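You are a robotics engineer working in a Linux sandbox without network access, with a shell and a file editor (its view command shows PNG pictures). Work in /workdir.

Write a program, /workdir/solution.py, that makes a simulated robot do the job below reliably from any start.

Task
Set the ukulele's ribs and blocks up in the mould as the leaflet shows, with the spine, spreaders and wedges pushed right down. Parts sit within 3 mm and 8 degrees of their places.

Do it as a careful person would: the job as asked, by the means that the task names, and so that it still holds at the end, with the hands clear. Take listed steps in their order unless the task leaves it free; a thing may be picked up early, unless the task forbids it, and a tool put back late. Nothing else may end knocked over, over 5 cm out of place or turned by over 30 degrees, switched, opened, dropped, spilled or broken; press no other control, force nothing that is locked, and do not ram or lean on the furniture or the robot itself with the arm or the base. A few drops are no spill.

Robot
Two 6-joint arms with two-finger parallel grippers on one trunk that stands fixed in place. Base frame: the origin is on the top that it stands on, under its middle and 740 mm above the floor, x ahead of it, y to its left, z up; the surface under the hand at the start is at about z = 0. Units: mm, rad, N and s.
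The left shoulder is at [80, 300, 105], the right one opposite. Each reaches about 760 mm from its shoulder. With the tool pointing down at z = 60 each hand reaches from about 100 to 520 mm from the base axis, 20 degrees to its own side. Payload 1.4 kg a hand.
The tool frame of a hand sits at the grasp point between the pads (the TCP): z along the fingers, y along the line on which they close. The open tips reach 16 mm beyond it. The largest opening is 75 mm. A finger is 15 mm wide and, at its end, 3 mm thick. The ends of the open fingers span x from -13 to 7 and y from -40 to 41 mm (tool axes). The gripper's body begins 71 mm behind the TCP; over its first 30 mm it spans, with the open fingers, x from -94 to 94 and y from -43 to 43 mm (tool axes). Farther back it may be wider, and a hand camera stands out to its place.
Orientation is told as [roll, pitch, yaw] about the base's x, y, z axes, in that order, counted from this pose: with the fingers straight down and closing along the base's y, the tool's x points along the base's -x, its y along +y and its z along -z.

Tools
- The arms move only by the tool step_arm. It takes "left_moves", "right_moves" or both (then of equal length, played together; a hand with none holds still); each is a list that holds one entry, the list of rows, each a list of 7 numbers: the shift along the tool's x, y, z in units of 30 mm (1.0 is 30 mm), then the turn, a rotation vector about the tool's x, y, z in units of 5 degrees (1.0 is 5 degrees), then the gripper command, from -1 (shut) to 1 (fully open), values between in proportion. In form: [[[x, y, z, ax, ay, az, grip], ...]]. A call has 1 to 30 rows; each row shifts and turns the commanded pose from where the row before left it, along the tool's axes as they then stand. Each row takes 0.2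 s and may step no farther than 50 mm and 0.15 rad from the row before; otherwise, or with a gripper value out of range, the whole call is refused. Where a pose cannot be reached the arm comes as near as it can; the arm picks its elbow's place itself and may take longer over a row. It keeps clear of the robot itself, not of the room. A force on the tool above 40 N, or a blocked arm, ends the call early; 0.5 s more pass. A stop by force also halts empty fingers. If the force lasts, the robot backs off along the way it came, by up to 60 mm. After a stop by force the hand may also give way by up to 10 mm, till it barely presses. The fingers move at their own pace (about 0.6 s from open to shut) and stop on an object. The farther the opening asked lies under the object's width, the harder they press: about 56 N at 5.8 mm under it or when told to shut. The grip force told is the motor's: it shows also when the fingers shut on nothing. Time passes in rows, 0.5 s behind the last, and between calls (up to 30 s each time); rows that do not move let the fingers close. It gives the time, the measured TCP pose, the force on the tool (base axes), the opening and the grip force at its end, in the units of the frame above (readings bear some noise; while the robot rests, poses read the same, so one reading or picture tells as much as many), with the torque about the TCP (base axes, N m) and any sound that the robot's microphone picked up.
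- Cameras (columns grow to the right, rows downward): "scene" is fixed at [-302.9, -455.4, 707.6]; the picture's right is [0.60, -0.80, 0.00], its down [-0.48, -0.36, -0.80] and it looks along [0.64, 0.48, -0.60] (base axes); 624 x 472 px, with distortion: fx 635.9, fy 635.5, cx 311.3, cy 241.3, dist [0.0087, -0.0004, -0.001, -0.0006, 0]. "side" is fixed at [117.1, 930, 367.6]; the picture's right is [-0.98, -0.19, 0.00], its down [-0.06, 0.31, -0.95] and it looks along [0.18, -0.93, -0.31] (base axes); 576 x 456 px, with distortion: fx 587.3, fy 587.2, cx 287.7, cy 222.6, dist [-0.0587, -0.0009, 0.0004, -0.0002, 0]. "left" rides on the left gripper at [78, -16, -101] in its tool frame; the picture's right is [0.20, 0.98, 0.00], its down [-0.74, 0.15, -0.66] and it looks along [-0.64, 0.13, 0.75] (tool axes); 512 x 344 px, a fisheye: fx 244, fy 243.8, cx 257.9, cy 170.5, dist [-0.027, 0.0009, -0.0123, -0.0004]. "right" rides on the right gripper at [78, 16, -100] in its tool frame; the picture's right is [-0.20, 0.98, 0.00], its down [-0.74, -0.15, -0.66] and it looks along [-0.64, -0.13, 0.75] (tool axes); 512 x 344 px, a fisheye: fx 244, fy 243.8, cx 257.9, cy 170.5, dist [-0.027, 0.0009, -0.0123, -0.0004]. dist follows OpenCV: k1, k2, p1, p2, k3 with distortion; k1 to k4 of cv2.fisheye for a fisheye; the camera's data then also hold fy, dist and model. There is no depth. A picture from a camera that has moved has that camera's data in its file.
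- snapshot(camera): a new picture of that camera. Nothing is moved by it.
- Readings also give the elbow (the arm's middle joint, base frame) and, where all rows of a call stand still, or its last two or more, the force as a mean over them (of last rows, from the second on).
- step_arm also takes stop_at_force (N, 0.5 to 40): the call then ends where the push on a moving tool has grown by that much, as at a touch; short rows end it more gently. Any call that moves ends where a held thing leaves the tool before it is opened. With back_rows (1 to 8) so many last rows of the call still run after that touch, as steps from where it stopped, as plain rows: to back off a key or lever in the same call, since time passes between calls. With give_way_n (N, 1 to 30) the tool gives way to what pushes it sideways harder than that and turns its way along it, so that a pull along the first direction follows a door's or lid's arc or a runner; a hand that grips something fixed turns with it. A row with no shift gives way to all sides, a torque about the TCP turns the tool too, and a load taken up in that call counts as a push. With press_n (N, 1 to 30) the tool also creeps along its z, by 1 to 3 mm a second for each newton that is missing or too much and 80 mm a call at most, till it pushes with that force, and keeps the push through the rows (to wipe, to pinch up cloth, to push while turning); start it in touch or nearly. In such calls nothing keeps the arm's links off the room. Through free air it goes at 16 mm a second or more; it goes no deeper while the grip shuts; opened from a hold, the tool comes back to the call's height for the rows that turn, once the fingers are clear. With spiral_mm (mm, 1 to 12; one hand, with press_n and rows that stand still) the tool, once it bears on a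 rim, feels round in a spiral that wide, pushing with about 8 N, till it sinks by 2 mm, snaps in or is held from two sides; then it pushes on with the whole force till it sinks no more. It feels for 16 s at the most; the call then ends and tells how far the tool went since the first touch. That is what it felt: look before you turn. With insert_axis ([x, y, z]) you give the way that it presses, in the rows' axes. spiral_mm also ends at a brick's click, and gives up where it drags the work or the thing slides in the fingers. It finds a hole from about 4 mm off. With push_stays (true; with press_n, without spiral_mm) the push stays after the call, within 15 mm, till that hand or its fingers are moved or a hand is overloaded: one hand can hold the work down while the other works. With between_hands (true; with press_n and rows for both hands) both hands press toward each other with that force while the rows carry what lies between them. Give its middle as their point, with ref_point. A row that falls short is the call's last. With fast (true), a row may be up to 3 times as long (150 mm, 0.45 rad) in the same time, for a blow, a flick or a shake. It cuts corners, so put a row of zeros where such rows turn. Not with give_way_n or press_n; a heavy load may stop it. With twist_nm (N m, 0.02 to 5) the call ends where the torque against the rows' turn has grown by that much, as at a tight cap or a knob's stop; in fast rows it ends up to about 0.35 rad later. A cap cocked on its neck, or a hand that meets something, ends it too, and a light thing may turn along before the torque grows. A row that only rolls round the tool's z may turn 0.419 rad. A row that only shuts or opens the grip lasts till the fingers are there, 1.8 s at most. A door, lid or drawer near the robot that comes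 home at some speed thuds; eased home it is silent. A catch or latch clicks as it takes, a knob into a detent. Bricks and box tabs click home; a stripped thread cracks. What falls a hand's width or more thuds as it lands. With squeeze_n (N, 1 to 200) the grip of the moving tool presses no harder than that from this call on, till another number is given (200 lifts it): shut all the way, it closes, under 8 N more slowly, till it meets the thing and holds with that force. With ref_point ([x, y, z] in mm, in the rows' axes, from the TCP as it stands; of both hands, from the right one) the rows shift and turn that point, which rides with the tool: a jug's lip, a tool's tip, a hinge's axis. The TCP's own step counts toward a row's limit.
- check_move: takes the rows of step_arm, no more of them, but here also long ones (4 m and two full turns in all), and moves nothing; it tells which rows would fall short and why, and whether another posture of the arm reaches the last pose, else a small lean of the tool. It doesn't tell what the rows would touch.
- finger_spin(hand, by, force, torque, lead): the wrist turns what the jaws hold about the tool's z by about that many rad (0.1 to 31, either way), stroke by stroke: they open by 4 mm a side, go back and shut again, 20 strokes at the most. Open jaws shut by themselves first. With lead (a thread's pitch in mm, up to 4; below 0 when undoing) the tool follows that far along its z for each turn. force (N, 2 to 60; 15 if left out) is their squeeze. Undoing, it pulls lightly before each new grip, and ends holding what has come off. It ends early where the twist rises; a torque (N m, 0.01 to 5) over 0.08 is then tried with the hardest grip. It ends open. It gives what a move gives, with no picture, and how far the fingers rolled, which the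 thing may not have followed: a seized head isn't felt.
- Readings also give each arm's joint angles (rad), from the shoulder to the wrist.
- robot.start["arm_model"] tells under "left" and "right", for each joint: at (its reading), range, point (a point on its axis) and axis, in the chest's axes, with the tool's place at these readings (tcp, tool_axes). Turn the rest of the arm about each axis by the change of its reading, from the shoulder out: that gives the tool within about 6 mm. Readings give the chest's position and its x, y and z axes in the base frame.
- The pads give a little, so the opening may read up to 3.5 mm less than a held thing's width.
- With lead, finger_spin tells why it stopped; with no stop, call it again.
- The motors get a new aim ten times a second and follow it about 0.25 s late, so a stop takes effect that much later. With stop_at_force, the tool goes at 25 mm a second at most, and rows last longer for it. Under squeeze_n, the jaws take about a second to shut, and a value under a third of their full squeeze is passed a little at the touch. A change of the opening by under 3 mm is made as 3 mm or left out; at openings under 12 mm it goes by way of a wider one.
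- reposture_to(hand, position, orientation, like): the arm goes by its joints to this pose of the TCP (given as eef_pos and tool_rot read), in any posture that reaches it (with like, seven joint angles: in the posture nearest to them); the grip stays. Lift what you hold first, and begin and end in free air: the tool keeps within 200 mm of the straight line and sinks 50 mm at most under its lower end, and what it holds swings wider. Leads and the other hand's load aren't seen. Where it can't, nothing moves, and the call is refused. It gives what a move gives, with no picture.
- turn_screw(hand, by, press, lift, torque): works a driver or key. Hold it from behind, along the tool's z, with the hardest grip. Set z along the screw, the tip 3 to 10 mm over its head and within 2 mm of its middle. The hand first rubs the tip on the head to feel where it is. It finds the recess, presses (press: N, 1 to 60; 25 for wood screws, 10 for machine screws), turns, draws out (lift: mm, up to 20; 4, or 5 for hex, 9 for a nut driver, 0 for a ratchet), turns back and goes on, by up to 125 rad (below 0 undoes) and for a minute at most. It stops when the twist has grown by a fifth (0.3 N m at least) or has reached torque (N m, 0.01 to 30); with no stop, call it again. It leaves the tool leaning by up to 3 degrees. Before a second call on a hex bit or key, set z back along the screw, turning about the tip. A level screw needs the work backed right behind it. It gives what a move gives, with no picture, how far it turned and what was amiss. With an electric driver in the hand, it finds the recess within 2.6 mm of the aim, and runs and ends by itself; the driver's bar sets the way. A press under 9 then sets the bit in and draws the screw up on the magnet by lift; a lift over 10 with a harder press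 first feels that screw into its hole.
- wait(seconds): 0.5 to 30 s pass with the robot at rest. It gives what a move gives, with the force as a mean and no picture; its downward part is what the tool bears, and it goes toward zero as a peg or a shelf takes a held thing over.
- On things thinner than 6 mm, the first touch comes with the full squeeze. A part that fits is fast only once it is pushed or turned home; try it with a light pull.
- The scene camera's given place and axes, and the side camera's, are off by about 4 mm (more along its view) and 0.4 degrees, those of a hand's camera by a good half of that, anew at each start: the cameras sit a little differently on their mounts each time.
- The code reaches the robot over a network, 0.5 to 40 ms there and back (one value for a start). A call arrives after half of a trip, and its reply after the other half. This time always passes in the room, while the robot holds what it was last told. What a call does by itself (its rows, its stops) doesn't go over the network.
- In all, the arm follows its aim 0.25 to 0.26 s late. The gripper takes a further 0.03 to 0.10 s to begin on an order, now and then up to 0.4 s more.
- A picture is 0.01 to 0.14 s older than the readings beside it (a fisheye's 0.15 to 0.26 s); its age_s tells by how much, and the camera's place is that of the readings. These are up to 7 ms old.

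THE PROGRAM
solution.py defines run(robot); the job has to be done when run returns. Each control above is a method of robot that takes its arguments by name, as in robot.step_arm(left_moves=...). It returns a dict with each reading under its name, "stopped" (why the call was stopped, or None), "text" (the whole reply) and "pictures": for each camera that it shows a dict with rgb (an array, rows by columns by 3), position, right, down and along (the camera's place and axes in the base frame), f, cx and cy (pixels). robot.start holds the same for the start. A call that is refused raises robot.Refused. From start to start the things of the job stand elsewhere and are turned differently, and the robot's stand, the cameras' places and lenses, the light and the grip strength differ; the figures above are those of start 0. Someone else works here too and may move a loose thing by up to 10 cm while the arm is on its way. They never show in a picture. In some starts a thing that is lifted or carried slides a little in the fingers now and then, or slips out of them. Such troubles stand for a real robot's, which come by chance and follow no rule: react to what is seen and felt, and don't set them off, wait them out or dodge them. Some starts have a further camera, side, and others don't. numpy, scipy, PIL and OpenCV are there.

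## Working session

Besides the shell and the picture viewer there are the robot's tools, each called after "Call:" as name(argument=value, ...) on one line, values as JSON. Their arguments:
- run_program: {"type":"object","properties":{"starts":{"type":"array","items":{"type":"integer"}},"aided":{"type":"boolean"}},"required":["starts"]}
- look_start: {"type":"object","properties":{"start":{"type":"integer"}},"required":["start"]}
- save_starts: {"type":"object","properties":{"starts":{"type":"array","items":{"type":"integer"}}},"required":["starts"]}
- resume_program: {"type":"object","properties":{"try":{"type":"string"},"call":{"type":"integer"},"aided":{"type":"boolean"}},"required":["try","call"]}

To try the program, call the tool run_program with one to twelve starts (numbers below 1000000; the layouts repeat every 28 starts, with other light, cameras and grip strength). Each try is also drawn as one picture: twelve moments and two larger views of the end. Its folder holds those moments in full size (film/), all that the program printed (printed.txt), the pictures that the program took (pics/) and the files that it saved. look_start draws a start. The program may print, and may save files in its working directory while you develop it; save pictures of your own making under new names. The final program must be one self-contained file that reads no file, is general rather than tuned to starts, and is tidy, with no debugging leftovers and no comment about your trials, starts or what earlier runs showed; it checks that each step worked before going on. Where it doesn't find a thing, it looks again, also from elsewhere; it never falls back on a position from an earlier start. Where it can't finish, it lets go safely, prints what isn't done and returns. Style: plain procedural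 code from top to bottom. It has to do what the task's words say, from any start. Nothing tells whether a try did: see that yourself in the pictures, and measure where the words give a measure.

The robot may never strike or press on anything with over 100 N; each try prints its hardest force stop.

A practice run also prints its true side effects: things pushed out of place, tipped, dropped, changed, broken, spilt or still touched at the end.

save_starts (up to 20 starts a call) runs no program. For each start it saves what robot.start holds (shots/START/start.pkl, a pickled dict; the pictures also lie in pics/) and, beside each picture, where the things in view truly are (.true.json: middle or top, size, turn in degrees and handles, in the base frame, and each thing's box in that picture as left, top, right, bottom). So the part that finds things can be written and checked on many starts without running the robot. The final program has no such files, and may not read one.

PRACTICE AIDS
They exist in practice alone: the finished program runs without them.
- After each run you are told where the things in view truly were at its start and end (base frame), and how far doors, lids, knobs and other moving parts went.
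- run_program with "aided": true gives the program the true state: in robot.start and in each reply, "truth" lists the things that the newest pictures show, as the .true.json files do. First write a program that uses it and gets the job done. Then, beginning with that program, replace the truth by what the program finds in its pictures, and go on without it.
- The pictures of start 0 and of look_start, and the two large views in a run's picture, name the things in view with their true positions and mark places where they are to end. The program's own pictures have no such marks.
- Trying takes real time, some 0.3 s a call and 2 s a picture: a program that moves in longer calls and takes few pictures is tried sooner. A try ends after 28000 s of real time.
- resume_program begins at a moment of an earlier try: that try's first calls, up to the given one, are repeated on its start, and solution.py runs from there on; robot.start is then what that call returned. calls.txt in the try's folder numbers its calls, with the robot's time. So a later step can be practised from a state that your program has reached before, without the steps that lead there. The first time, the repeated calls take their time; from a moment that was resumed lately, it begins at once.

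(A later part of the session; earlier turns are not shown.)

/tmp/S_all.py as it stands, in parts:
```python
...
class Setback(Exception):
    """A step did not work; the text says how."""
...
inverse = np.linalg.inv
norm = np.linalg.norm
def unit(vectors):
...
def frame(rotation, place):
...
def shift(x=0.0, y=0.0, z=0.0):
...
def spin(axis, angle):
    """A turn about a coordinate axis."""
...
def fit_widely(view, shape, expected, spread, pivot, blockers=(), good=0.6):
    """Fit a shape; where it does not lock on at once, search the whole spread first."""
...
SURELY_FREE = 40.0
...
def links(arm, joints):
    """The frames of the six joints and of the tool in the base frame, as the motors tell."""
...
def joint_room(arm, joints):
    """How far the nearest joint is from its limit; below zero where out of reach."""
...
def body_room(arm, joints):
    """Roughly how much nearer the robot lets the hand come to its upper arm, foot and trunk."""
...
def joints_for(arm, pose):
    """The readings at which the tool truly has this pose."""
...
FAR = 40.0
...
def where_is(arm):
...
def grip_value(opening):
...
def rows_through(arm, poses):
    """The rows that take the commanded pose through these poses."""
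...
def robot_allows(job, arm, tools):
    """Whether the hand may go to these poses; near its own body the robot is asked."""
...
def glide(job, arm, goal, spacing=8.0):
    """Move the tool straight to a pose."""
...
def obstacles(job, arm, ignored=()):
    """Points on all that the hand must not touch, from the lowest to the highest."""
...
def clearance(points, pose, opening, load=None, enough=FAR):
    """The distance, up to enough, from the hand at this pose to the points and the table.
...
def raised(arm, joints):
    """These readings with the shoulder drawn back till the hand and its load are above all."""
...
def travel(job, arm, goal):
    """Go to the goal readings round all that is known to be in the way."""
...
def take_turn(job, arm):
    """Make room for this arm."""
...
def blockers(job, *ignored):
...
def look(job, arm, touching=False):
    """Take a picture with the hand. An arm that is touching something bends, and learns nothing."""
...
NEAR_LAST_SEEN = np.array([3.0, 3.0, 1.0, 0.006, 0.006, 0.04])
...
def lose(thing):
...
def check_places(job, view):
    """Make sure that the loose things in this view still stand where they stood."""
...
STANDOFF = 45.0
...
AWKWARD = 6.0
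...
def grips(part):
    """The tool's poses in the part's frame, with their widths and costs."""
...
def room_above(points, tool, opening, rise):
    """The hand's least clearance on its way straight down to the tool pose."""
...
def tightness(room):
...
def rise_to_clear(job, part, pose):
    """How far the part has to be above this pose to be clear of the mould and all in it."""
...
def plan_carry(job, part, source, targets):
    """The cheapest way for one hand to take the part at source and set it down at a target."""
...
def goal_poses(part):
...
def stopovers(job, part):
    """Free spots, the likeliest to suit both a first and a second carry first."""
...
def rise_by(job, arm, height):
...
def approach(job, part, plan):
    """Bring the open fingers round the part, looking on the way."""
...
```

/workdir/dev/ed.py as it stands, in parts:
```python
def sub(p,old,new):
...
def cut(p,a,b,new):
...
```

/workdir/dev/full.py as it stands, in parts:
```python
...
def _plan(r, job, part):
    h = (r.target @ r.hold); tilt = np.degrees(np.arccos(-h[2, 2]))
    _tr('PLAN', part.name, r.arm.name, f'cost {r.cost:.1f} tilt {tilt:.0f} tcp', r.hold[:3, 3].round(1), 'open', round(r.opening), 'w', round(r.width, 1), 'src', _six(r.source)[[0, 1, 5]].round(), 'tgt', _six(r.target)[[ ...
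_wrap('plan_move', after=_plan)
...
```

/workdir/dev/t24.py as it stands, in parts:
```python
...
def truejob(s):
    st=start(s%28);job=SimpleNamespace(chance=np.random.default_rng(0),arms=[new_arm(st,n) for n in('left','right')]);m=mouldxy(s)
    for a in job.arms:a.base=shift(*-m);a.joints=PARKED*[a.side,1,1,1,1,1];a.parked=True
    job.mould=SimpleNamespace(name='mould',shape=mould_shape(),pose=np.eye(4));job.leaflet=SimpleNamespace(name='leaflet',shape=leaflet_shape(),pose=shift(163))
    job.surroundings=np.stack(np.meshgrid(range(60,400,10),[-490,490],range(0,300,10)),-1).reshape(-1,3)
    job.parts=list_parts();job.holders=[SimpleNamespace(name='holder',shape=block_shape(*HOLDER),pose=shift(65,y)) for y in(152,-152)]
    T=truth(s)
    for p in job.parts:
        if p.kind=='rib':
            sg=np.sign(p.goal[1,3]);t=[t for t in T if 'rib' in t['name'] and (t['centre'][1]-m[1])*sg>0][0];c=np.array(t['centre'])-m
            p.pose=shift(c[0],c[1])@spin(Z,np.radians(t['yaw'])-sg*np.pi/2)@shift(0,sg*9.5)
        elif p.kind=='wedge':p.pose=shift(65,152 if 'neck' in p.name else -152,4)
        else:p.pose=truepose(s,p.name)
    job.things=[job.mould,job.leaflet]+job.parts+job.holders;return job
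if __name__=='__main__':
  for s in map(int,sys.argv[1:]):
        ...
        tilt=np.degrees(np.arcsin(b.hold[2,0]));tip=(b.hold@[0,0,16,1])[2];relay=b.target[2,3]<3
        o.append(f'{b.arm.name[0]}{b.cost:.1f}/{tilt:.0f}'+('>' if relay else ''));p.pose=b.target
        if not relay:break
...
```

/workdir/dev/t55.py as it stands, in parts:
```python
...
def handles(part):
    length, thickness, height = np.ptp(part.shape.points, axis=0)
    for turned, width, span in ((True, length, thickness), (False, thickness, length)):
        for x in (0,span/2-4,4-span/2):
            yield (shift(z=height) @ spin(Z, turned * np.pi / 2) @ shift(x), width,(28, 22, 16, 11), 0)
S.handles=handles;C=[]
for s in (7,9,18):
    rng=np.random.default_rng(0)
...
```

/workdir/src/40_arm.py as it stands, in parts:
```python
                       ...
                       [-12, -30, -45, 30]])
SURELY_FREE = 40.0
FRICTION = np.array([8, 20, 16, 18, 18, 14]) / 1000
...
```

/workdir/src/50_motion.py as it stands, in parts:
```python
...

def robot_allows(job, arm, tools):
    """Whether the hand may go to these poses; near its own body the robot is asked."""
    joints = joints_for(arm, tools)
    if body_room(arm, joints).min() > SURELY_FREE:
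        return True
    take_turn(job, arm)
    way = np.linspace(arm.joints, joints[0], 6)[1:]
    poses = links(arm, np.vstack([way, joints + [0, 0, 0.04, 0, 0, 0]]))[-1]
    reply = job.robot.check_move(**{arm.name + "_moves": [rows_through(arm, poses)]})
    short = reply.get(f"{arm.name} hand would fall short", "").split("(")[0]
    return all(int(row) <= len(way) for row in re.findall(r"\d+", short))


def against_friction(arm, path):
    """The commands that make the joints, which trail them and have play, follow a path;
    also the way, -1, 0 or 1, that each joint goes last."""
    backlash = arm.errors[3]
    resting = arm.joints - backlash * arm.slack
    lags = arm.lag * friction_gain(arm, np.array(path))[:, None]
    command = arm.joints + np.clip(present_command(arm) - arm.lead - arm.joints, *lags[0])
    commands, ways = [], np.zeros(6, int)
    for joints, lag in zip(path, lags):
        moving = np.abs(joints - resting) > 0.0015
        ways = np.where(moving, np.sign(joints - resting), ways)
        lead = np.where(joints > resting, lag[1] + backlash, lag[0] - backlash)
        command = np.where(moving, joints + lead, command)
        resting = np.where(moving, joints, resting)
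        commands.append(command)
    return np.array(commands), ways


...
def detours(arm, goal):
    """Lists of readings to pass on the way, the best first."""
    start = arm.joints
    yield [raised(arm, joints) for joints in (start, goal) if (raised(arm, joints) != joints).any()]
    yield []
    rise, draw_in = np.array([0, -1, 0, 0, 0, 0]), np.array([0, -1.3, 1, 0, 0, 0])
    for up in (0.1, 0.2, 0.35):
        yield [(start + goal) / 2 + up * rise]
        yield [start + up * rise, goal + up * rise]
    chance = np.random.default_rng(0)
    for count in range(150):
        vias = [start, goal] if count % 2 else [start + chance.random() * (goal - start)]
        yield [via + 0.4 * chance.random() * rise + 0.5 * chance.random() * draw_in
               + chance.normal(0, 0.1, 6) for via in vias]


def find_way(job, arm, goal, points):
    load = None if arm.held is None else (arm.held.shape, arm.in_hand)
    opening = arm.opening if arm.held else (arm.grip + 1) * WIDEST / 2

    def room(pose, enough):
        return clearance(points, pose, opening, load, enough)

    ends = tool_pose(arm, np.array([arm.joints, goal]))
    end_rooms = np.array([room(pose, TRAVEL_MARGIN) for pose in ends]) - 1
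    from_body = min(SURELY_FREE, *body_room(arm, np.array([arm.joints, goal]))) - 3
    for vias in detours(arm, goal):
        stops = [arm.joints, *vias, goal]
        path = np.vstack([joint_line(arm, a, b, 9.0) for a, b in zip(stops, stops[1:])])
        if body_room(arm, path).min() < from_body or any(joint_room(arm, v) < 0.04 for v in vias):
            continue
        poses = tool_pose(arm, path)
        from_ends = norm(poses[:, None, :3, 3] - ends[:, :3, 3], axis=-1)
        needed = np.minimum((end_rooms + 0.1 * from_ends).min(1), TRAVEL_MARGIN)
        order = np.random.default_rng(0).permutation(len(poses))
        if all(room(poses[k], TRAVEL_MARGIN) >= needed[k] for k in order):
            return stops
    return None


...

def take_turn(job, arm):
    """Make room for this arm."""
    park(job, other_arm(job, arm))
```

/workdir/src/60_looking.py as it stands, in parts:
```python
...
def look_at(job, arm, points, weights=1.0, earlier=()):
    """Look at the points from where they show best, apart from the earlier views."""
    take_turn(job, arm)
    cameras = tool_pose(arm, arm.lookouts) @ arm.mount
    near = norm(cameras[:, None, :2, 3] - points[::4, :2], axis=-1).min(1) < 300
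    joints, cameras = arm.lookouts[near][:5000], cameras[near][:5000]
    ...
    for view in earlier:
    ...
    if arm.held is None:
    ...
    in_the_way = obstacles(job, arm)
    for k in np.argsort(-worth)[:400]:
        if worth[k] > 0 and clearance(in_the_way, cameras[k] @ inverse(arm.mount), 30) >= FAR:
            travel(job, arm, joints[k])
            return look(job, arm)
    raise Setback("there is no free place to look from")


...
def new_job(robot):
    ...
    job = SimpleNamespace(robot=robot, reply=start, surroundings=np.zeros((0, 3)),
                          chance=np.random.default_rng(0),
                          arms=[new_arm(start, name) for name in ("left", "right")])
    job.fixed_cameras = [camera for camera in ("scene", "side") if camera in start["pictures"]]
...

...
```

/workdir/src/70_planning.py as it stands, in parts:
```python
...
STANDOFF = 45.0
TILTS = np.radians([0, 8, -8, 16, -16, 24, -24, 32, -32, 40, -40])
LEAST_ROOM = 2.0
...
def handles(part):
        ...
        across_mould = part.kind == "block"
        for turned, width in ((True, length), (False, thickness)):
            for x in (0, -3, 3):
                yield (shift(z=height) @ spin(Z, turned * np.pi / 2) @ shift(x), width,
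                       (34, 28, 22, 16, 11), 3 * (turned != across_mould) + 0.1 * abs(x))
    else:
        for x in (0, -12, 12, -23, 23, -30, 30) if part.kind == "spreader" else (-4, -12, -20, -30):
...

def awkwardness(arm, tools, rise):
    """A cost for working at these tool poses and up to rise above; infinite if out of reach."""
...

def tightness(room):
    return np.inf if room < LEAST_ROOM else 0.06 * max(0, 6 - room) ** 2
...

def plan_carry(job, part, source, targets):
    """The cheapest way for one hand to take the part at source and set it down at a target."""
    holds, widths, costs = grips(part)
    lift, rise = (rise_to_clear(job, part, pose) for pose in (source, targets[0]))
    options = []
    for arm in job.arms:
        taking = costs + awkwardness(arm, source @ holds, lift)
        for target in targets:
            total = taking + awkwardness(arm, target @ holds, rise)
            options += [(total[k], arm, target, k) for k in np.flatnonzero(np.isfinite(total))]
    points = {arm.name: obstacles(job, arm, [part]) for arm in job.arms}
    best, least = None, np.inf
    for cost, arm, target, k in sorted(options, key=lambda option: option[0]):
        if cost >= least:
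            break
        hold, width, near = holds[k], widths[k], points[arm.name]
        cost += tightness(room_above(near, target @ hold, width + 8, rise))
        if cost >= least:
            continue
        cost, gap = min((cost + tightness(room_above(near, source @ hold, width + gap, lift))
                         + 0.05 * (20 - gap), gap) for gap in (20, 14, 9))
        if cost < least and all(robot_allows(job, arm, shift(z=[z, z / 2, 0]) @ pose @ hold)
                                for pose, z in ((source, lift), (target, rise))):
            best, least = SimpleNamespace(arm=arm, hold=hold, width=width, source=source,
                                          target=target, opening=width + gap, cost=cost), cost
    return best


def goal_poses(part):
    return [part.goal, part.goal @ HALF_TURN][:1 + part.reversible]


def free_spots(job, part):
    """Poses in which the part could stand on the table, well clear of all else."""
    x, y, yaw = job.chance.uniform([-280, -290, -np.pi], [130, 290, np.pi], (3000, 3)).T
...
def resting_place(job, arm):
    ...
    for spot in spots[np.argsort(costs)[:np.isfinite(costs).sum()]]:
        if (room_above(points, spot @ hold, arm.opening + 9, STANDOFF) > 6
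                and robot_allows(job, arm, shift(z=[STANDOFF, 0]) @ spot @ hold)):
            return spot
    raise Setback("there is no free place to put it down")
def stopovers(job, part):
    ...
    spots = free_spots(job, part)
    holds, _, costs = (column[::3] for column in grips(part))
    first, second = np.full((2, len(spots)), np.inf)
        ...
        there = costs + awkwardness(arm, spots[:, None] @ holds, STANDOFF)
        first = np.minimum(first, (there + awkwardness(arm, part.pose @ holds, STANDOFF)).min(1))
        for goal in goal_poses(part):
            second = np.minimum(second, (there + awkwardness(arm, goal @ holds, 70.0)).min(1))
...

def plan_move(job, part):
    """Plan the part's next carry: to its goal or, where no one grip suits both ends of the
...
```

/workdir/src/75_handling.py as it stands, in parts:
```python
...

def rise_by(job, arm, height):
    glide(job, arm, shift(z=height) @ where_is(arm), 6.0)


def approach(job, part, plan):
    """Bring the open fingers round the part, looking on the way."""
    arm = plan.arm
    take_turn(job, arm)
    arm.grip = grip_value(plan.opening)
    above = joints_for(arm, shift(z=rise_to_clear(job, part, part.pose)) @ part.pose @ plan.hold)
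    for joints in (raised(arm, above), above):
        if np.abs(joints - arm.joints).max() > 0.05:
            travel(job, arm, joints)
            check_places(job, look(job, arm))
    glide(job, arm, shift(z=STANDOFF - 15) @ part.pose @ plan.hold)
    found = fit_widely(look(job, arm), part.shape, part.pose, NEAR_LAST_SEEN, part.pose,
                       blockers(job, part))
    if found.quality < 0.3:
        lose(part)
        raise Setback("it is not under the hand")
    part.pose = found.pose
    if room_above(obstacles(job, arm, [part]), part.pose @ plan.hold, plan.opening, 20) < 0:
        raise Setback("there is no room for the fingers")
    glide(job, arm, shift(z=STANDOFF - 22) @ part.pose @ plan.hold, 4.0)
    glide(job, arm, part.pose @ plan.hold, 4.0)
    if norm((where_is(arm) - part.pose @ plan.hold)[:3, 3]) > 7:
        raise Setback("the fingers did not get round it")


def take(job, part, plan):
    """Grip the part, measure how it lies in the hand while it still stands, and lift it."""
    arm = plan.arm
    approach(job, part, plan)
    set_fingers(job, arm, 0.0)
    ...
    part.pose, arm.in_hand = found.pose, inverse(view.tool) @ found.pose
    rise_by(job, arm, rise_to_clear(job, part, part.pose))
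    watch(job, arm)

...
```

```bash
cd /workdir/dev && cat ed.py && python3 - <<'E'
from ed import *
cut('50_motion','def robot_allows','def against_friction','''def crampedness(job, arm, tools):
    """A cost for how little the elbow could fold beyond these poses before the robot would keep
    the hand off its own body; infinite if it would not let the hand go there."""
    joints = joints_for(arm, tools)
    if body_room(arm, joints).min() > SURELY_FREE:
        return 0.0
    key = joints.round(3).tobytes()
    if key not in job.verdicts:
        take_turn(job, arm)
        rows = [np.linspace(arm.joints, joints[0], len(joints) + 1, False)[1:]]
        rows += [joints + [0, 0, spare, 0, 0, 0] for spare in (0.02, 0.035, 0.05)]
        poses = links(arm, np.vstack(rows))[-1]
        reply = job.robot.check_move(**{arm.name + "_moves": [rows_through(arm, poses)]})
        short = reply.get(f"{arm.name} hand would fall short", "").split("(")[0]
        groups = {(int(row) - 1) // len(joints) for row in re.findall(r"\\d+", short)}
        job.verdicts[key] = np.inf if 1 in groups else 2.0 * len(groups - {0})
    return job.verdicts[key]


''')
sub('50_motion','''    rise, draw_in = np.array([0, -1, 0, 0, 0, 0]), np.array([0, -1.3, 1, 0, 0, 0])
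    for up in (0.1, 0.2, 0.35):
        yield [(start + goal) / 2 + up * rise]
        yield [start + up * rise, goal + up * rise]
''','''    rise, unfold = np.array([0, -1, 0, 0, 0, 0]), np.array([0, 0, -1, 0, 0, 0])
    for far, way in itertools.product((0.1, 0.2, 0.35), (rise, unfold, rise + unfold)):
        yield [(start + goal) / 2 + far * way]
        yield [start + far * way, goal + far * way]
''')
sub('50_motion','''        yield [via + 0.4 * chance.random() * rise + 0.5 * chance.random() * draw_in
''','''        yield [via + chance.uniform(0, 0.9) * rise + chance.uniform(-0.5, 0.3) * unfold
''')
sub('50_motion','from_body = min(SURELY_FREE, *body_room','from_body = min(LIKELY_FREE, *body_room')
sub('40_arm','SURELY_FREE = 40.0','SURELY_FREE, LIKELY_FREE = 45.0, 32.0')
sub('60_looking','''    for k in np.argsort(-worth)[:400]:
        if worth[k] > 0 and clearance(in_the_way, cameras[k] @ inverse(arm.mount), 30) >= FAR:
            travel(job, arm, joints[k])
            return look(job, arm)
''','''    free = (k for k in np.argsort(-worth)[:400]
            if worth[k] > 0 and clearance(in_the_way, cameras[k] @ inverse(arm.mount), 30) >= FAR)
    for k in itertools.islice(free, 5):
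        with contextlib.suppress(Setback):
            travel(job, arm, joints[k])
            return look(job, arm)
''')
sub('60_looking','chance=np.random.default_rng(0),\n','chance=np.random.default_rng(0), verdicts={},\n')

sub('70_planning','TILTS = np.radians([0, 8, -8, 16, -16, 24, -24, 32, -32, 40, -40])','TILTS = np.radians([0, *np.outer([8, 16, 24, 28, 32, 36, 40, 44], [1, -1]).ravel()])')
sub('70_planning','''        for turned, width in ((True, length), (False, thickness)):
            for x in (0, -3, 3):
                yield (shift(z=height) @ spin(Z, turned * np.pi / 2) @ shift(x), width,
                       (34, 28, 22, 16, 11), 3 * (turned != across_mould) + 0.1 * abs(x))
''','''        for turned, width, span in ((True, length, thickness), (False, thickness, length)):
            for x in (0, -3, 3, *[4 - span / 2, span / 2 - 4] * bool(span > 20)):
                yield (shift(z=height) @ spin(Z, turned * np.pi / 2) @ shift(x), width,
                       (34, 28, 22, 16, 11), 3 * (turned != across_mould) + 0.1 * abs(x))
''')
cut('70_planning','def awkwardness','def tightness','''def backed_off(tools, distance, sidling=False):
    """The tool poses drawn straight up. Close to its own foot an arm cannot do that, and has to
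    sidle: it draws a tilted tool mostly sideways, and turns it upright on the way."""
    if not sidling:
        return shift(z=distance) @ tools
    away = unit(-tools[..., :3, Z] * [1, 1, 0]) * 0.8 + [0, 0, 0.45]
    righting = -0.0045 * np.sign(tools[..., Z, X])
    return frame(np.eye(3), distance * away) @ tools @ spin(Y, distance * righting)


def way_in(tool, distance, sidling=False):
    """Poses on the tool's way to this pose from a distance."""
    return np.array([backed_off(tool, d, sidling) for d in (distance, distance / 2, 14, 6, 0)])


def awkwardness(arm, tools, distance, sidling=False):
    """A cost for working at these tool poses and backing off; infinite if out of reach."""
    joints = joints_for(arm, np.stack([tools, backed_off(tools, distance, sidling)]))
    room = joint_room(arm, joints).min(0)
    stretch = np.nan_to_num(joints[..., 2]).min(0)
    from_body = body_room(arm, joints).min(0)
    cost = (10 * np.maximum(0, 0.15 - room) + 3 * np.maximum(0, 0.8 - stretch)
            + 0.08 * np.maximum(0, LIKELY_FREE - from_body))
    return np.where((room > 0.03) & (from_body > -10), cost, np.inf)


def taking_costs(job, arm, part, source, holds):
    """The awkwardness of taking the part at source by each hold, and whether to sidle."""
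    tools, lift = source @ holds, rise_to_clear(job, part, source)
    straight, sidling = awkwardness(arm, tools, lift), awkwardness(arm, tools, lift, True) + 2
    sidling[(np.abs(tools[..., Z, X]) < 0.2) | (lift > STANDOFF) | (part.kind == "wedge")] = np.inf
    return np.minimum(straight, sidling), sidling < straight


def room_along(points, tools, opening):
    """The hand's least clearance at these poses."""
    return min(clearance(points, tool, opening, enough=8.0) for tool in tools[::-1])


''')
cut('70_planning','def plan_carry','def goal_poses','''def plan_carry(job, part, source, targets):
    """The cheapest way for one hand to take the part at source and set it down at a target."""
    holds, widths, costs = grips(part)
    lift, rise = (rise_to_clear(job, part, pose) for pose in (source, targets[0]))
    options = []
    for arm in job.arms:
        taking, sidling = taking_costs(job, arm, part, source, holds)
        for target in targets:
            total = costs + taking + awkwardness(arm, target @ holds, rise)
            options += [SimpleNamespace(arm=arm, hold=holds[k], width=widths[k], cost=total[k],
                                        sidling=sidling[k], source=source, target=target)
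                        for k in np.flatnonzero(np.isfinite(total))]
    points = {arm.name: obstacles(job, arm, [part]) for arm in job.arms}
    best, least = None, np.inf
    for plan in sorted(options, key=lambda plan: plan.cost):
        if plan.cost >= least:
            break
        near, load = points[plan.arm.name], (part.shape, inverse(plan.hold))
        taking = way_in(source @ plan.hold, lift, plan.sidling)
        placing = way_in(plan.target @ plan.hold, rise)
        plan.cost += tightness(room_along(near, placing, plan.width + 8))
        if plan.cost >= least or (plan.sidling and clearance(near, taking[0], plan.width, load) < 6):
            continue
        plan.cost, plan.opening = min(
            (plan.cost + tightness(room_along(near, taking, plan.width + gap)) + 0.05 * (20 - gap),
             plan.width + gap) for gap in (20, 14, 9))
        for tools in (taking, placing):
            plan.cost += crampedness(job, plan.arm, tools) if plan.cost < least else 0.0
        if plan.cost < least:
            best, least = plan, plan.cost
    return best


''')
sub('70_planning','''        if (room_above(points, spot @ hold, arm.opening + 9, STANDOFF) > 6
                and robot_allows(job, arm, shift(z=[STANDOFF, 0]) @ spot @ hold)):
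''','''        tools = way_in(spot @ hold, STANDOFF)
        if room_along(points, tools, arm.opening + 9) > 6 and crampedness(job, arm, tools) == 0:
''')
sub('70_planning','''        first = np.minimum(first, (there + awkwardness(arm, part.pose @ holds, STANDOFF)).min(1))
''','''        first = np.minimum(first, (there + taking_costs(job, arm, part, part.pose, holds)[0]).min(1))
''')
sub('70_planning','(column[::3] for column in grips(part))','(column[::4] for column in grips(part))')
cut('75_handling','def approach','def take','''def approach(job, part, plan):
    """Bring the open fingers round the part, looking on the way."""
    def aim(distance):
        return backed_off(part.pose @ plan.hold, distance, plan.sidling)

    arm = plan.arm
    take_turn(job, arm)
    arm.grip = grip_value(plan.opening)
    above = joints_for(arm, aim(rise_to_clear(job, part, part.pose)))
    for joints in (raised(arm, above), above):
        if np.abs(joints - arm.joints).max() > 0.05:
            travel(job, arm, joints)
            check_places(job, look(job, arm))
    glide(job, arm, aim(STANDOFF - 15))
    found = fit_widely(look(job, arm), part.shape, part.pose, NEAR_LAST_SEEN, part.pose,
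                       blockers(job, part))
    if found.quality < 0.3:
        lose(part)
        raise Setback("it is not under the hand")
    part.pose = found.pose
    if room_along(obstacles(job, arm, [part]), way_in(aim(0), 20, plan.sidling), plan.opening) < 0:
        raise Setback("there is no room for the fingers")
    glide(job, arm, aim(STANDOFF - 22), 4.0)
    glide(job, arm, aim(0), 4.0)
    if norm((where_is(arm) - aim(0))[:3, 3]) > 7:
        raise Setback("the fingers did not get round it")


''')
sub('75_handling','''    rise_by(job, arm, rise_to_clear(job, part, part.pose))
    watch''','''    back_off(job, arm, rise_to_clear(job, part, part.pose), plan.sidling)
    watch''')
sub('75_handling','''def rise_by(job, arm, height):
    glide(job, arm, shift(z=height) @ where_is(arm), 6.0)
''','''def back_off(job, arm, distance, sidling=False):
    glide(job, arm, backed_off(where_is(arm), distance, sidling), 6.0)
''')
E
cd .. && sed -i 's/rise_by(/back_off(/' src/*.py && grep -n "back_off\|room_above\|robot_allows" src/*.py && python3 dev/build.py tail full
```

```text
def sub(p,old,new):
    p='/workdir/src/'+p;s=open(p).read();assert s.count(old)==1,(s.count(old),old);open(p,'w').write(s.replace(old,new))
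def cut(p,a,b,new):
    p='/workdir/src/'+p;s=open(p).read();i=s.index(a);j=s.index(b,i) if b else len(s);open(p,'w').write(s[:i]+new+s[j:])
src/50_motion.py:69:def robot_allows(job, arm, tools):
src/70_planning.py:53:def room_above(points, tool, opening, rise):
src/70_planning.py:87:        cost += tightness(room_above(near, target @ hold, width + 8, rise))
src/70_planning.py:90:        cost, gap = min((cost + tightness(room_above(near, source @ hold, width + gap, lift))
src/70_planning.py:92:        if cost < least and all(robot_allows(job, arm, shift(z=[z, z / 2, 0]) @ pose @ hold)
src/70_planning.py:119:        if (room_above(points, spot @ hold, arm.opening + 9, STANDOFF) > 6
src/70_planning.py:120:                and robot_allows(job, arm, shift(z=[STANDOFF, 0]) @ spot @ hold)):
src/75_handling.py:17:def back_off(job, arm, height):
src/75_handling.py:38:    if room_above(obstacles(job, arm, [part]), part.pose @ plan.hold, plan.opening, 20) < 0:
src/75_handling.py:64:    back_off(job, arm, rise_to_clear(job, part, part.pose))
src/75_handling.py:120:    back_off(job, arm, STANDOFF)
src/80_seating.py:102:            back_off(job, arm, max(gate.rise + 7 - rise, 4))
src/90_job.py:17:        back_off(job, arm, max(rise_to_clear(job, part, part.pose) - STANDOFF / 2, 10))
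src/90_job.py:21:        back_off(job, arm, 30)
2068 linesTraceback (most recent call last):
  File "<stdin>", line 2, in <module>
  File "/workdir/dev/ed.py", line 4, in cut
    p='/workdir/src/'+p;s=open(p).read();i=s.index(a);j=s.index(b,i) if b else len(s);open(p,'w').write(s[:i]+new+s[j:])
                          ~~~~^^^
FileNotFoundError: [Errno 2] No such file or directory: '/workdir/src/50_motion'
```

```bash
cd /workdir/dev && sed -i "s|p='/workdir/src/'+p;|p='/workdir/src/'+p+('' if p.endswith('.py') else '.py');|" ed.py; d=$(ls -dt /tmp/bash_jobs.*/* | sed -n 2p); ls -la $d; grep -l "crampedness" -r /tmp/bash_jobs.* 2>/dev/null | head
```

```text
total 209960
drwxr-xr-x 3 agent agent      4096 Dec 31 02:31 .
drwxr-xr-x 9 agent agent      4096 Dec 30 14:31 ..
drwxr-xr-x 2 agent agent      4096 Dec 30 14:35 __pycache__
-rw-r--r-- 1 agent agent      1351 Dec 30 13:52 ba0.py
-rw-r--r-- 1 agent agent 132324375 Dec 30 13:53 ba1.pkl
-rw-r--r-- 1 agent agent  81083379 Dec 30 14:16 ba2.pkl
-rw-r--r-- 1 agent agent       872 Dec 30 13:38 base0.py
-rw-r--r-- 1 agent agent       753 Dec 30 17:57 build.py
-rw-r--r-- 1 agent agent      1931 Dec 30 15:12 bundle.py
-rw-r--r-- 1 agent agent      1917 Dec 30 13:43 cam0.py
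-rw-r--r-- 1 agent agent    852890 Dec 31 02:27 cand.pkl
-rw-r--r-- 1 agent agent       356 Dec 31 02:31 ed.py
-rw-r--r-- 1 agent agent      6405 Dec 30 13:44 edge0.py
-rw-r--r-- 1 agent agent      1789 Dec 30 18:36 ex10.py
-rw-r--r-- 1 agent agent       272 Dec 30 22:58 ex11.py
-rw-r--r-- 1 agent agent      2683 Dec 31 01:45 ex12.py
-rw-r--r-- 1 agent agent      1561 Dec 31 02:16 ex13.py
-rw-r--r-- 1 agent agent      1487 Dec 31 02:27 ex14.py
-rw-r--r-- 1 agent agent      2100 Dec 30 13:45 ex2.py
-rw-r--r-- 1 agent agent      1898 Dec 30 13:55 ex3.py
-rw-r--r-- 1 agent agent      4427 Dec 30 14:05 ex4.py
-rw-r--r-- 1 agent agent      2162 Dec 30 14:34 ex5.py
-rw-r--r-- 1 agent agent       397 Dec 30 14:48 ex6.py
-rw-r--r-- 1 agent agent       830 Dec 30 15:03 ex7.py
-rw-r--r-- 1 agent agent       833 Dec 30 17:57 ex8.py
-rw-r--r-- 1 agent agent      1717 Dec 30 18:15 ex9.py
-rw-r--r-- 1 agent agent      5588 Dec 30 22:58 exlib.py
-rw-r--r-- 1 agent agent      3472 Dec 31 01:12 full.py
-rw-r--r-- 1 agent agent      1939 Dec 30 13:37 kin0.py
-rw-r--r-- 1 agent agent       369 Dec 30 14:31 load.py
-rw-r--r-- 1 agent agent       880 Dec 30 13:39 mont.py
-rw-r--r-- 1 agent agent      1917 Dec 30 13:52 mould0.py
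-rw-r--r-- 1 agent agent      2049 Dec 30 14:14 parts0.py
-rw-r--r-- 1 agent agent     23800 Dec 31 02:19 reach2.pkl
-rw-r--r-- 1 agent agent    413818 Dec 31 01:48 reach_s.pkl
-rw-r--r-- 1 agent agent        15 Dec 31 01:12 resume.txt
-rw-r--r-- 1 agent agent      3309 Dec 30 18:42 show.py
-rw-r--r-- 1 agent agent       886 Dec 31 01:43 summ.py
-rw-r--r-- 1 agent agent      1147 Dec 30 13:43 t1.py
-rw-r--r-- 1 agent agent      3476 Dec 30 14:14 t10.py
-rw-r--r-- 1 agent agent      1360 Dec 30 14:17 t11.py
-rw-r--r-- 1 agent agent       473 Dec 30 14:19 t12.py
-rw-r--r-- 1 agent agent      1324 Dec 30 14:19 t13.py
-rw-r--r-- 1 agent agent       460 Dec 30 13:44 t2.py
-rw-r--r-- 1 agent agent      2138 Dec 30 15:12 t20.py
-rw-r--r-- 1 agent agent      3042 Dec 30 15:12 t21.py
-rw-r--r-- 1 agent agent       932 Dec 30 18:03 t22.py
-rw-r--r-- 1 agent agent       797 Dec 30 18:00 t23.py
-rw-r--r-- 1 agent agent      1754 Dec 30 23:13 t24.py
-rw-r--r-- 1 agent agent       631 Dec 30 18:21 t25.py
-rw-r--r-- 1 agent agent       853 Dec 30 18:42 t26.py
-rw-r--r-- 1 agent agent       782 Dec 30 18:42 t27.py
-rw-r--r-- 1 agent agent       635 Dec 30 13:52 t3.py
-rw-r--r-- 1 agent agent       917 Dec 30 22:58 t30.py
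-rw-r--r-- 1 agent agent      1462 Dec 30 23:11 t31.py
-rw-r--r-- 1 agent agent      2014 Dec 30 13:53 t4.py
-rw-r--r-- 1 agent agent       761 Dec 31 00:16 t40.py
-rw-r--r-- 1 agent agent       798 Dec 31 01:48 t41.py
-rw-r--r-- 1 agent agent      2356 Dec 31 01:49 t42.py
-rw-r--r-- 1 agent agent       945 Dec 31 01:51 t43.py
-rw-r--r-- 1 agent agent       471 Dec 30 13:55 t5.py
-rw-r--r-- 1 agent agent      1142 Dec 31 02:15 t50.py
-rw-r--r-- 1 agent agent       805 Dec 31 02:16 t51.py
-rw-r--r-- 1 agent agent      1251 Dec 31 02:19 t52.py
-rw-r--r-- 1 agent agent      1930 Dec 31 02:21 t53.py
-rw-r--r-- 1 agent agent      1698 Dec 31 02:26 t54.py
-rw-r--r-- 1 agent agent      1235 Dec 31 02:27 t55.py
-rw-r--r-- 1 agent agent      1821 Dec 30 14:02 t6.py
-rw-r--r-- 1 agent agent      1019 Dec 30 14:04 t7.py
-rw-r--r-- 1 agent agent       455 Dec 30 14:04 t8.py
-rw-r--r-- 1 agent agent       307 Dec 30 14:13 t9.py
-rw-r--r-- 1 agent agent      3632 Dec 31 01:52 tail.py
```

```bash
cd /workdir/dev && rm -f ba1.pkl && cat > /tmp/e1.py <<'E'
from ed import *
cut('50_motion','def robot_allows','def against_friction','''def crampedness(job, arm, tools):
    """A cost for how little the elbow could fold beyond these poses before the robot would keep
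    the hand off its own body; infinite if it would not let the hand go there."""
    joints = joints_for(arm, tools)
    if body_room(arm, joints).min() > SURELY_FREE:
        return 0.0
    key = joints.round(3).tobytes()
    if key not in job.verdicts:
        take_turn(job, arm)
        rows = [np.linspace(arm.joints, joints[0], len(joints) + 1, False)[1:]]
        rows += [joints + [0, 0, spare, 0, 0, 0] for spare in (0.02, 0.035, 0.05)]
        poses = links(arm, np.vstack(rows))[-1]
        reply = job.robot.check_move(**{arm.name + "_moves": [rows_through(arm, poses)]})
        short = reply.get(f"{arm.name} hand would fall short", "").split("(")[0]
        groups = {(int(row) - 1) // len(joints) for row in re.findall(r"\\d+", short)}
        job.verdicts[key] = np.inf if 1 in groups else 2.0 * len(groups - {0})
    return job.verdicts[key]


''')
sub('50_motion','''    rise, draw_in = np.array([0, -1, 0, 0, 0, 0]), np.array([0, -1.3, 1, 0, 0, 0])
    for up in (0.1, 0.2, 0.35):
        yield [(start + goal) / 2 + up * rise]
        yield [start + up * rise, goal + up * rise]
''','''    rise, unfold = np.array([0, -1, 0, 0, 0, 0]), np.array([0, 0, -1, 0, 0, 0])
    for far, way in itertools.product((0.1, 0.2, 0.35), (rise, unfold, rise + unfold)):
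        yield [(start + goal) / 2 + far * way]
        yield [start + far * way, goal + far * way]
''')
sub('50_motion','''        yield [via + 0.4 * chance.random() * rise + 0.5 * chance.random() * draw_in
''','''        yield [via + chance.uniform(0, 0.9) * rise + chance.uniform(-0.5, 0.3) * unfold
''')
sub('50_motion','from_body = min(SURELY_FREE, *body_room','from_body = min(LIKELY_FREE, *body_room')
sub('40_arm','SURELY_FREE = 40.0','SURELY_FREE, LIKELY_FREE = 45.0, 32.0')
sub('60_looking','''    for k in np.argsort(-worth)[:400]:
        if worth[k] > 0 and clearance(in_the_way, cameras[k] @ inverse(arm.mount), 30) >= FAR:
            travel(job, arm, joints[k])
            return look(job, arm)
''','''    free = (k for k in np.argsort(-worth)[:400]
            if worth[k] > 0 and clearance(in_the_way, cameras[k] @ inverse(arm.mount), 30) >= FAR)
    for k in itertools.islice(free, 5):
        with contextlib.suppress(Setback):
            travel(job, arm, joints[k])
            return look(job, arm)
''')
sub('60_looking','chance=np.random.default_rng(0),\n','chance=np.random.default_rng(0), verdicts={},\n')
sub('70_planning','TILTS = np.radians([0, 8, -8, 16, -16, 24, -24, 32, -32, 40, -40])','TILTS = np.radians([0, *np.outer([8, 16, 24, 28, 32, 36, 40, 44], [1, -1]).ravel()])')
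sub('70_planning','''        for turned, width in ((True, length), (False, thickness)):
            for x in (0, -3, 3):
''','''        for turned, width, span in ((True, length, thickness), (False, thickness, length)):
            for x in (0, -3, 3, *[4 - span / 2, span / 2 - 4] * bool(span > 20)):
''')
cut('70_planning','def awkwardness','def tightness','''def backed_off(tools, distance, sidling=False):
    """The tool poses drawn straight up. Close to its own foot an arm cannot do that, and has to
    sidle: it draws a tilted tool mostly sideways, and turns it upright on the way."""
    if not sidling:
        return shift(z=distance) @ tools
    away = unit(-tools[..., :3, Z] * [1, 1, 0]) * 0.8 + [0, 0, 0.45]
    righting = -0.0045 * np.sign(tools[..., Z, X])
    return frame(np.eye(3), distance * away) @ tools @ spin(Y, distance * righting)


def way_in(tool, distance, sidling=False):
    """Poses on the tool's way to this pose from a distance."""
    return np.array([backed_off(tool, d, sidling) for d in (distance, distance / 2, 14, 6, 0)])


def awkwardness(arm, tools, distance, sidling=False):
    """A cost for working at these tool poses and backing off; infinite if out of reach."""
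    joints = joints_for(arm, np.stack([tools, backed_off(tools, distance, sidling)]))
    room = joint_room(arm, joints).min(0)
    stretch = np.nan_to_num(joints[..., 2]).min(0)
    from_body = body_room(arm, joints).min(0)
    cost = (10 * np.maximum(0, 0.15 - room) + 3 * np.maximum(0, 0.8 - stretch)
            + 0.08 * np.maximum(0, LIKELY_FREE - from_body))
    return np.where((room > 0.03) & (from_body > -10), cost, np.inf)


def taking_costs(job, arm, part, source, holds):
    """The awkwardness of taking the part at source by each hold, and whether to sidle."""
    tools, lift = source @ holds, rise_to_clear(job, part, source)
    straight, sidling = awkwardness(arm, tools, lift), awkwardness(arm, tools, lift, True) + 2
    sidling[(np.abs(tools[..., Z, X]) < 0.2) | (lift > STANDOFF) | (part.kind == "wedge")] = np.inf
    return np.minimum(straight, sidling), sidling < straight


def room_along(points, tools, opening):
    """The hand's least clearance at these poses."""
    return min(clearance(points, tool, opening, enough=8.0) for tool in tools)


''')
cut('70_planning','def plan_carry','def goal_poses','''def plan_carry(job, part, source, targets):
    """The cheapest way for one hand to take the part at source and set it down at a target."""
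    holds, widths, costs = grips(part)
    lift, rise = (rise_to_clear(job, part, pose) for pose in (source, targets[0]))
    options = []
    for arm in job.arms:
        taking, sidling = taking_costs(job, arm, part, source, holds)
        for target in targets:
            total = costs + taking + awkwardness(arm, target @ holds, rise)
            options += [SimpleNamespace(arm=arm, hold=holds[k], width=widths[k], cost=total[k],
                                        sidling=sidling[k], source=source, target=target)
                        for k in np.flatnonzero(np.isfinite(total))]
    points = {arm.name: obstacles(job, arm, [part]) for arm in job.arms}
    best, least = None, np.inf
    for plan in sorted(options, key=lambda plan: plan.cost):
        if plan.cost >= least:
            break
        near, load = points[plan.arm.name], (part.shape, inverse(plan.hold))
        taking = way_in(source @ plan.hold, lift, plan.sidling)
        placing = way_in(plan.target @ plan.hold, rise)
        plan.cost += tightness(room_along(near, placing, plan.width + 8))
        if plan.cost >= least or plan.sidling and clearance(near, taking[0], plan.width, load) < 6:
            continue
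        plan.cost, plan.opening = min(
            (plan.cost + tightness(room_along(near, taking, plan.width + gap)) + 0.05 * (20 - gap),
             plan.width + gap) for gap in (20, 14, 9))
        for tools in (taking, placing):
            plan.cost += crampedness(job, plan.arm, tools) if plan.cost < least else 0.0
        if plan.cost < least:
            best, least = plan, plan.cost
    return best


''')
sub('70_planning','''        if (room_above(points, spot @ hold, arm.opening + 9, STANDOFF) > 6
                and robot_allows(job, arm, shift(z=[STANDOFF, 0]) @ spot @ hold)):
''','''        tools = way_in(spot @ hold, STANDOFF)
        if room_along(points, tools, arm.opening + 9) > 6 and crampedness(job, arm, tools) == 0:
''')
sub('70_planning','''        first = np.minimum(first, (there + awkwardness(arm, part.pose @ holds, STANDOFF)).min(1))
''','''        taking = taking_costs(job, arm, part, part.pose, holds)[0]
        first = np.minimum(first, (there + taking).min(1))
''')
sub('70_planning','(column[::3] for column in grips(part))','(column[::4] for column in grips(part))')
cut('75_handling','def approach','def take','''def approach(job, part, plan):
    """Bring the open fingers round the part, looking on the way."""
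    def aim(distance):
        return backed_off(part.pose @ plan.hold, distance, plan.sidling)

    arm = plan.arm
    take_turn(job, arm)
    arm.grip = grip_value(plan.opening)
    above = joints_for(arm, aim(rise_to_clear(job, part, part.pose)))
    for joints in (raised(arm, above), above):
        if np.abs(joints - arm.joints).max() > 0.05:
            travel(job, arm, joints)
            check_places(job, look(job, arm))
    glide(job, arm, aim(STANDOFF - 15))
    found = fit_widely(look(job, arm), part.shape, part.pose, NEAR_LAST_SEEN, part.pose,
                       blockers(job, part))
    if found.quality < 0.3:
        lose(part)
        raise Setback("it is not under the hand")
    part.pose = found.pose
    if room_along(obstacles(job, arm, [part]), way_in(aim(0), 20, plan.sidling), plan.opening) < 0:
        raise Setback("there is no room for the fingers")
    glide(job, arm, aim(STANDOFF - 22), 4.0)
    glide(job, arm, aim(0), 4.0)
    if norm((where_is(arm) - aim(0))[:3, 3]) > 7:
        raise Setback("the fingers did not get round it")


''')
sub('75_handling','''    back_off(job, arm, rise_to_clear(job, part, part.pose))
    watch''','''    back_off(job, arm, rise_to_clear(job, part, part.pose), plan.sidling)
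    watch''')
sub('75_handling','''def back_off(job, arm, height):
    glide(job, arm, shift(z=height) @ where_is(arm), 6.0)
''','''def back_off(job, arm, distance, sidling=False):
    glide(job, arm, backed_off(where_is(arm), distance, sidling), 6.0)
''')
E
PYTHONPATH=. python3 /tmp/e1.py; cd .. && grep -n "room_above\|robot_allows" src/*.py; python3 dev/build.py tail full
cd dev; sed -i "s/job=SimpleNamespace(chance/job=SimpleNamespace(verdicts={},chance/" t24.py; sed -i "s/^if __name__=='__main__':/import S\nS.crampedness=lambda job,arm,tools:[np.inf,4,2,0][np.searchsorted([7,11,15],body_room(arm,joints_for(arm,tools)).min())]\nif __name__=='__main__':/; s/('>' if relay else '')/('s' if b.sidling else '')+('>' if relay else '')/" t24.py; (timeout 550 python3 t24.py 7 9 18 0 6 13 15 17 > /tmp/o1 &  timeout 550 python3 t24.py 1 2 3 4 5 8 10 11 12 14 > /tmp/o2; wait; cat /tmp/o1 /tmp/o2)
```

```text
2107 lines
7 [360. 120.] l1.8/0 r2.8/-16 l2.8/-16 l9.5/28s> l1.7/0 r4.7/-32 l2.0/0 l2.6/0 l2.4/-8 l3.0/-24 l3.8/-28 38s
9 [360. 120.] l1.8/0 r2.8/-16 l2.8/-16 l12.8/32s> l1.7/0 l3.8/-28 l2.2/-8 l3.3/-16 l2.4/-8 l3.0/-24 l3.8/-28 41s
18 [360.  70.] l1.8/0 r2.6/-16 l3.1/-24 l6.3/36s> l1.7/0 r2.9/-24 l2.2/-8 r3.3/-16 l3.6/0 l3.0/-24 r4.1/-32 28s
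0 [310. 120.] l1.8/0 r2.6/-16 l3.6/-8 l4.3/16> l1.7/0 r3.7/-28 l2.0/0 l5.1/-36 l2.4/-8 l2.7/-16 l3.5/-24 11s
6 [360. 120.] l1.8/0 r2.8/-16 l2.8/-16 l10.5/32s> l1.7/0 r1.1/0> l1.2/-8 l2.3/-8 l2.4/-8 l2.4/-8 l3.0/-24 l3.8/-28 35s
13 [360. 120.] l1.8/0 r2.8/-16 l2.8/-16 r5.8/32 r4.7/-32 l2.2/-8 l2.3/-8 l3.6/8 l3.0/-24 l3.8/-28 5s
15 [260.  70.] l1.8/0 r2.2/-8 r3.5/-28 l2.0/0 r1.6/-16 l2.0/0 r2.9/16> l2.3/-8 l3.2/-8 l2.8/-16 l4.2/-24 11s
17 [360. 120.] l1.8/0 r3.8/-16 l3.2/-24 l1.7/0 r4.7/-32 l2.3/-8 r4.9/-36 l2.4/-8 l3.0/-24 l3.8/-28 6s
1 [360. -30.] l2.2/-8 r2.2/-8 r1.2/8> r3.4/-28 r2.6/-8 r1.2/-8 l2.3/-8 r2.3/-8 r2.9/-16 l4.0/-40 r3.5/-24 7s
2 [310.  20.] l1.8/0 r2.2/-8 l3.7/-24 r2.6/0 r1.2/-8 l2.1/0 r4.8/-8 l1.6/16> l2.4/-8 l3.0/-24 r3.8/-28 9s
3 [ 360. -230.] r1.8/0 r1.8/0 r2.8/-16 r2.4/0 r1.1/0 l3.7/-36 r2.3/-8 r2.4/-8 r2.6/-16 r3.3/-8 6s
4 [310.  20.] l1.8/0 r2.2/-8 l3.1/-24 l2.1/0 r1.1/0> r1.2/-8 l2.3/-8 r3.4/-8 l2.9/-16 l3.0/-24 r3.8/-28 7s
5 [360. -30.] l2.2/-8 r2.2/-8 r3.4/-28 r1.9/0 r1.2/-8 l2.3/-8 r2.3/-8 l2.4/8> r2.7/-16 l4.0/-40 r3.5/-24 78s
8 [ 360. -130.] l2.6/-16 r2.1/0 r2.8/-16 r3.2/-24 r1.1/0> r1.2/0 l2.5/-16 r2.5/-8 r2.4/-8 r3.2/-28 r3.3/-16 6s
10 [ 360. -130.] l2.6/-16 r2.1/0 r0.8/0> r2.8/-16 r1.7/0 r1.2/-8> r1.2/0 l2.5/-16 r2.3/-8 r2.4/-8 r3.2/-28 r3.3/-16 10s
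11 [360. 120.] l1.8/0 r2.8/-16 l2.8/-16 l2.0/0 r1.1/0> l1.2/-8 l2.2/-8 r4.7/-36 l2.4/-8 l3.0/-24 l3.8/-28 7s
12 [360.  70.] l1.8/0 r2.6/-16 l3.1/-24 l1.7/0 r1.1/0> l1.2/-8 l2.2/0 l2.7/-16 l3.5/-16 l3.0/-24 r4.1/-32 5s
14 [310. 120.] l1.8/0 r2.6/-16 l2.8/-16 l1.7/0 r1.1/0> l1.1/0 l2.0/0 r3.5/-28 l2.4/-8 l2.7/-16 l3.5/-24 6s
```

```bash
cd /workdir/dev && cat > /tmp/e1.py <<'E'
from ed import *
cut('70_planning','def plan_move',None,'''def relays(job, part):
    """Plans for carrying the part to a stopover, each with the cost of the carry on from there."""
    for spot in stopovers(job, part)[:12]:
        second = plan_carry(job, part, spot, goal_poses(part))
        first = second and plan_carry(job, part, part.pose, [spot])
        if first:
            first.cost += second.cost + 1
            yield first


def plan_move(job, part):
    """Plan the part's next carry: to its goal or, where no one grip suits both ends of the
    way, to a place on the table."""
    direct = plan_carry(job, part, part.pose, goal_poses(part))
    plans = [direct] if direct else []
    if part.kind != "wedge" and not (direct and direct.cost < AWKWARD):
        plans += itertools.islice(relays(job, part), 3)
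    if not plans:
        raise Setback("no hand can take it and reach its place")
    return min(plans, key=lambda plan: plan.cost)
''')
E
PYTHONPATH=. python3 /tmp/e1.py; timeout 300 python3 t24.py 5 9; cd ..; sed -i "s/f'cost {r.cost:.1f} tilt {tilt:.0f} tcp'/f'cost {r.cost:.1f} tilt {tilt:.0f}{\" sidling\" * bool(r.sidling)} tcp'/" dev/full.py; python3 dev/build.py tail full
```

```text
5 [360. -30.] l2.2/-8 r2.2/-8 r3.4/-28 r1.9/0 r1.2/-8 l2.3/-8 r2.3/-8 l6.1/16> r2.7/-16 l4.0/-40 r3.5/-24 80s
9 [360. 120.] l1.8/0 r2.8/-16 l2.8/-16 l15.5/32s> l1.7/0 l3.8/-28 l2.2/-8 l3.3/-16 l2.4/-8 l3.0/-24 l3.8/-28 42s
2112 lines
```

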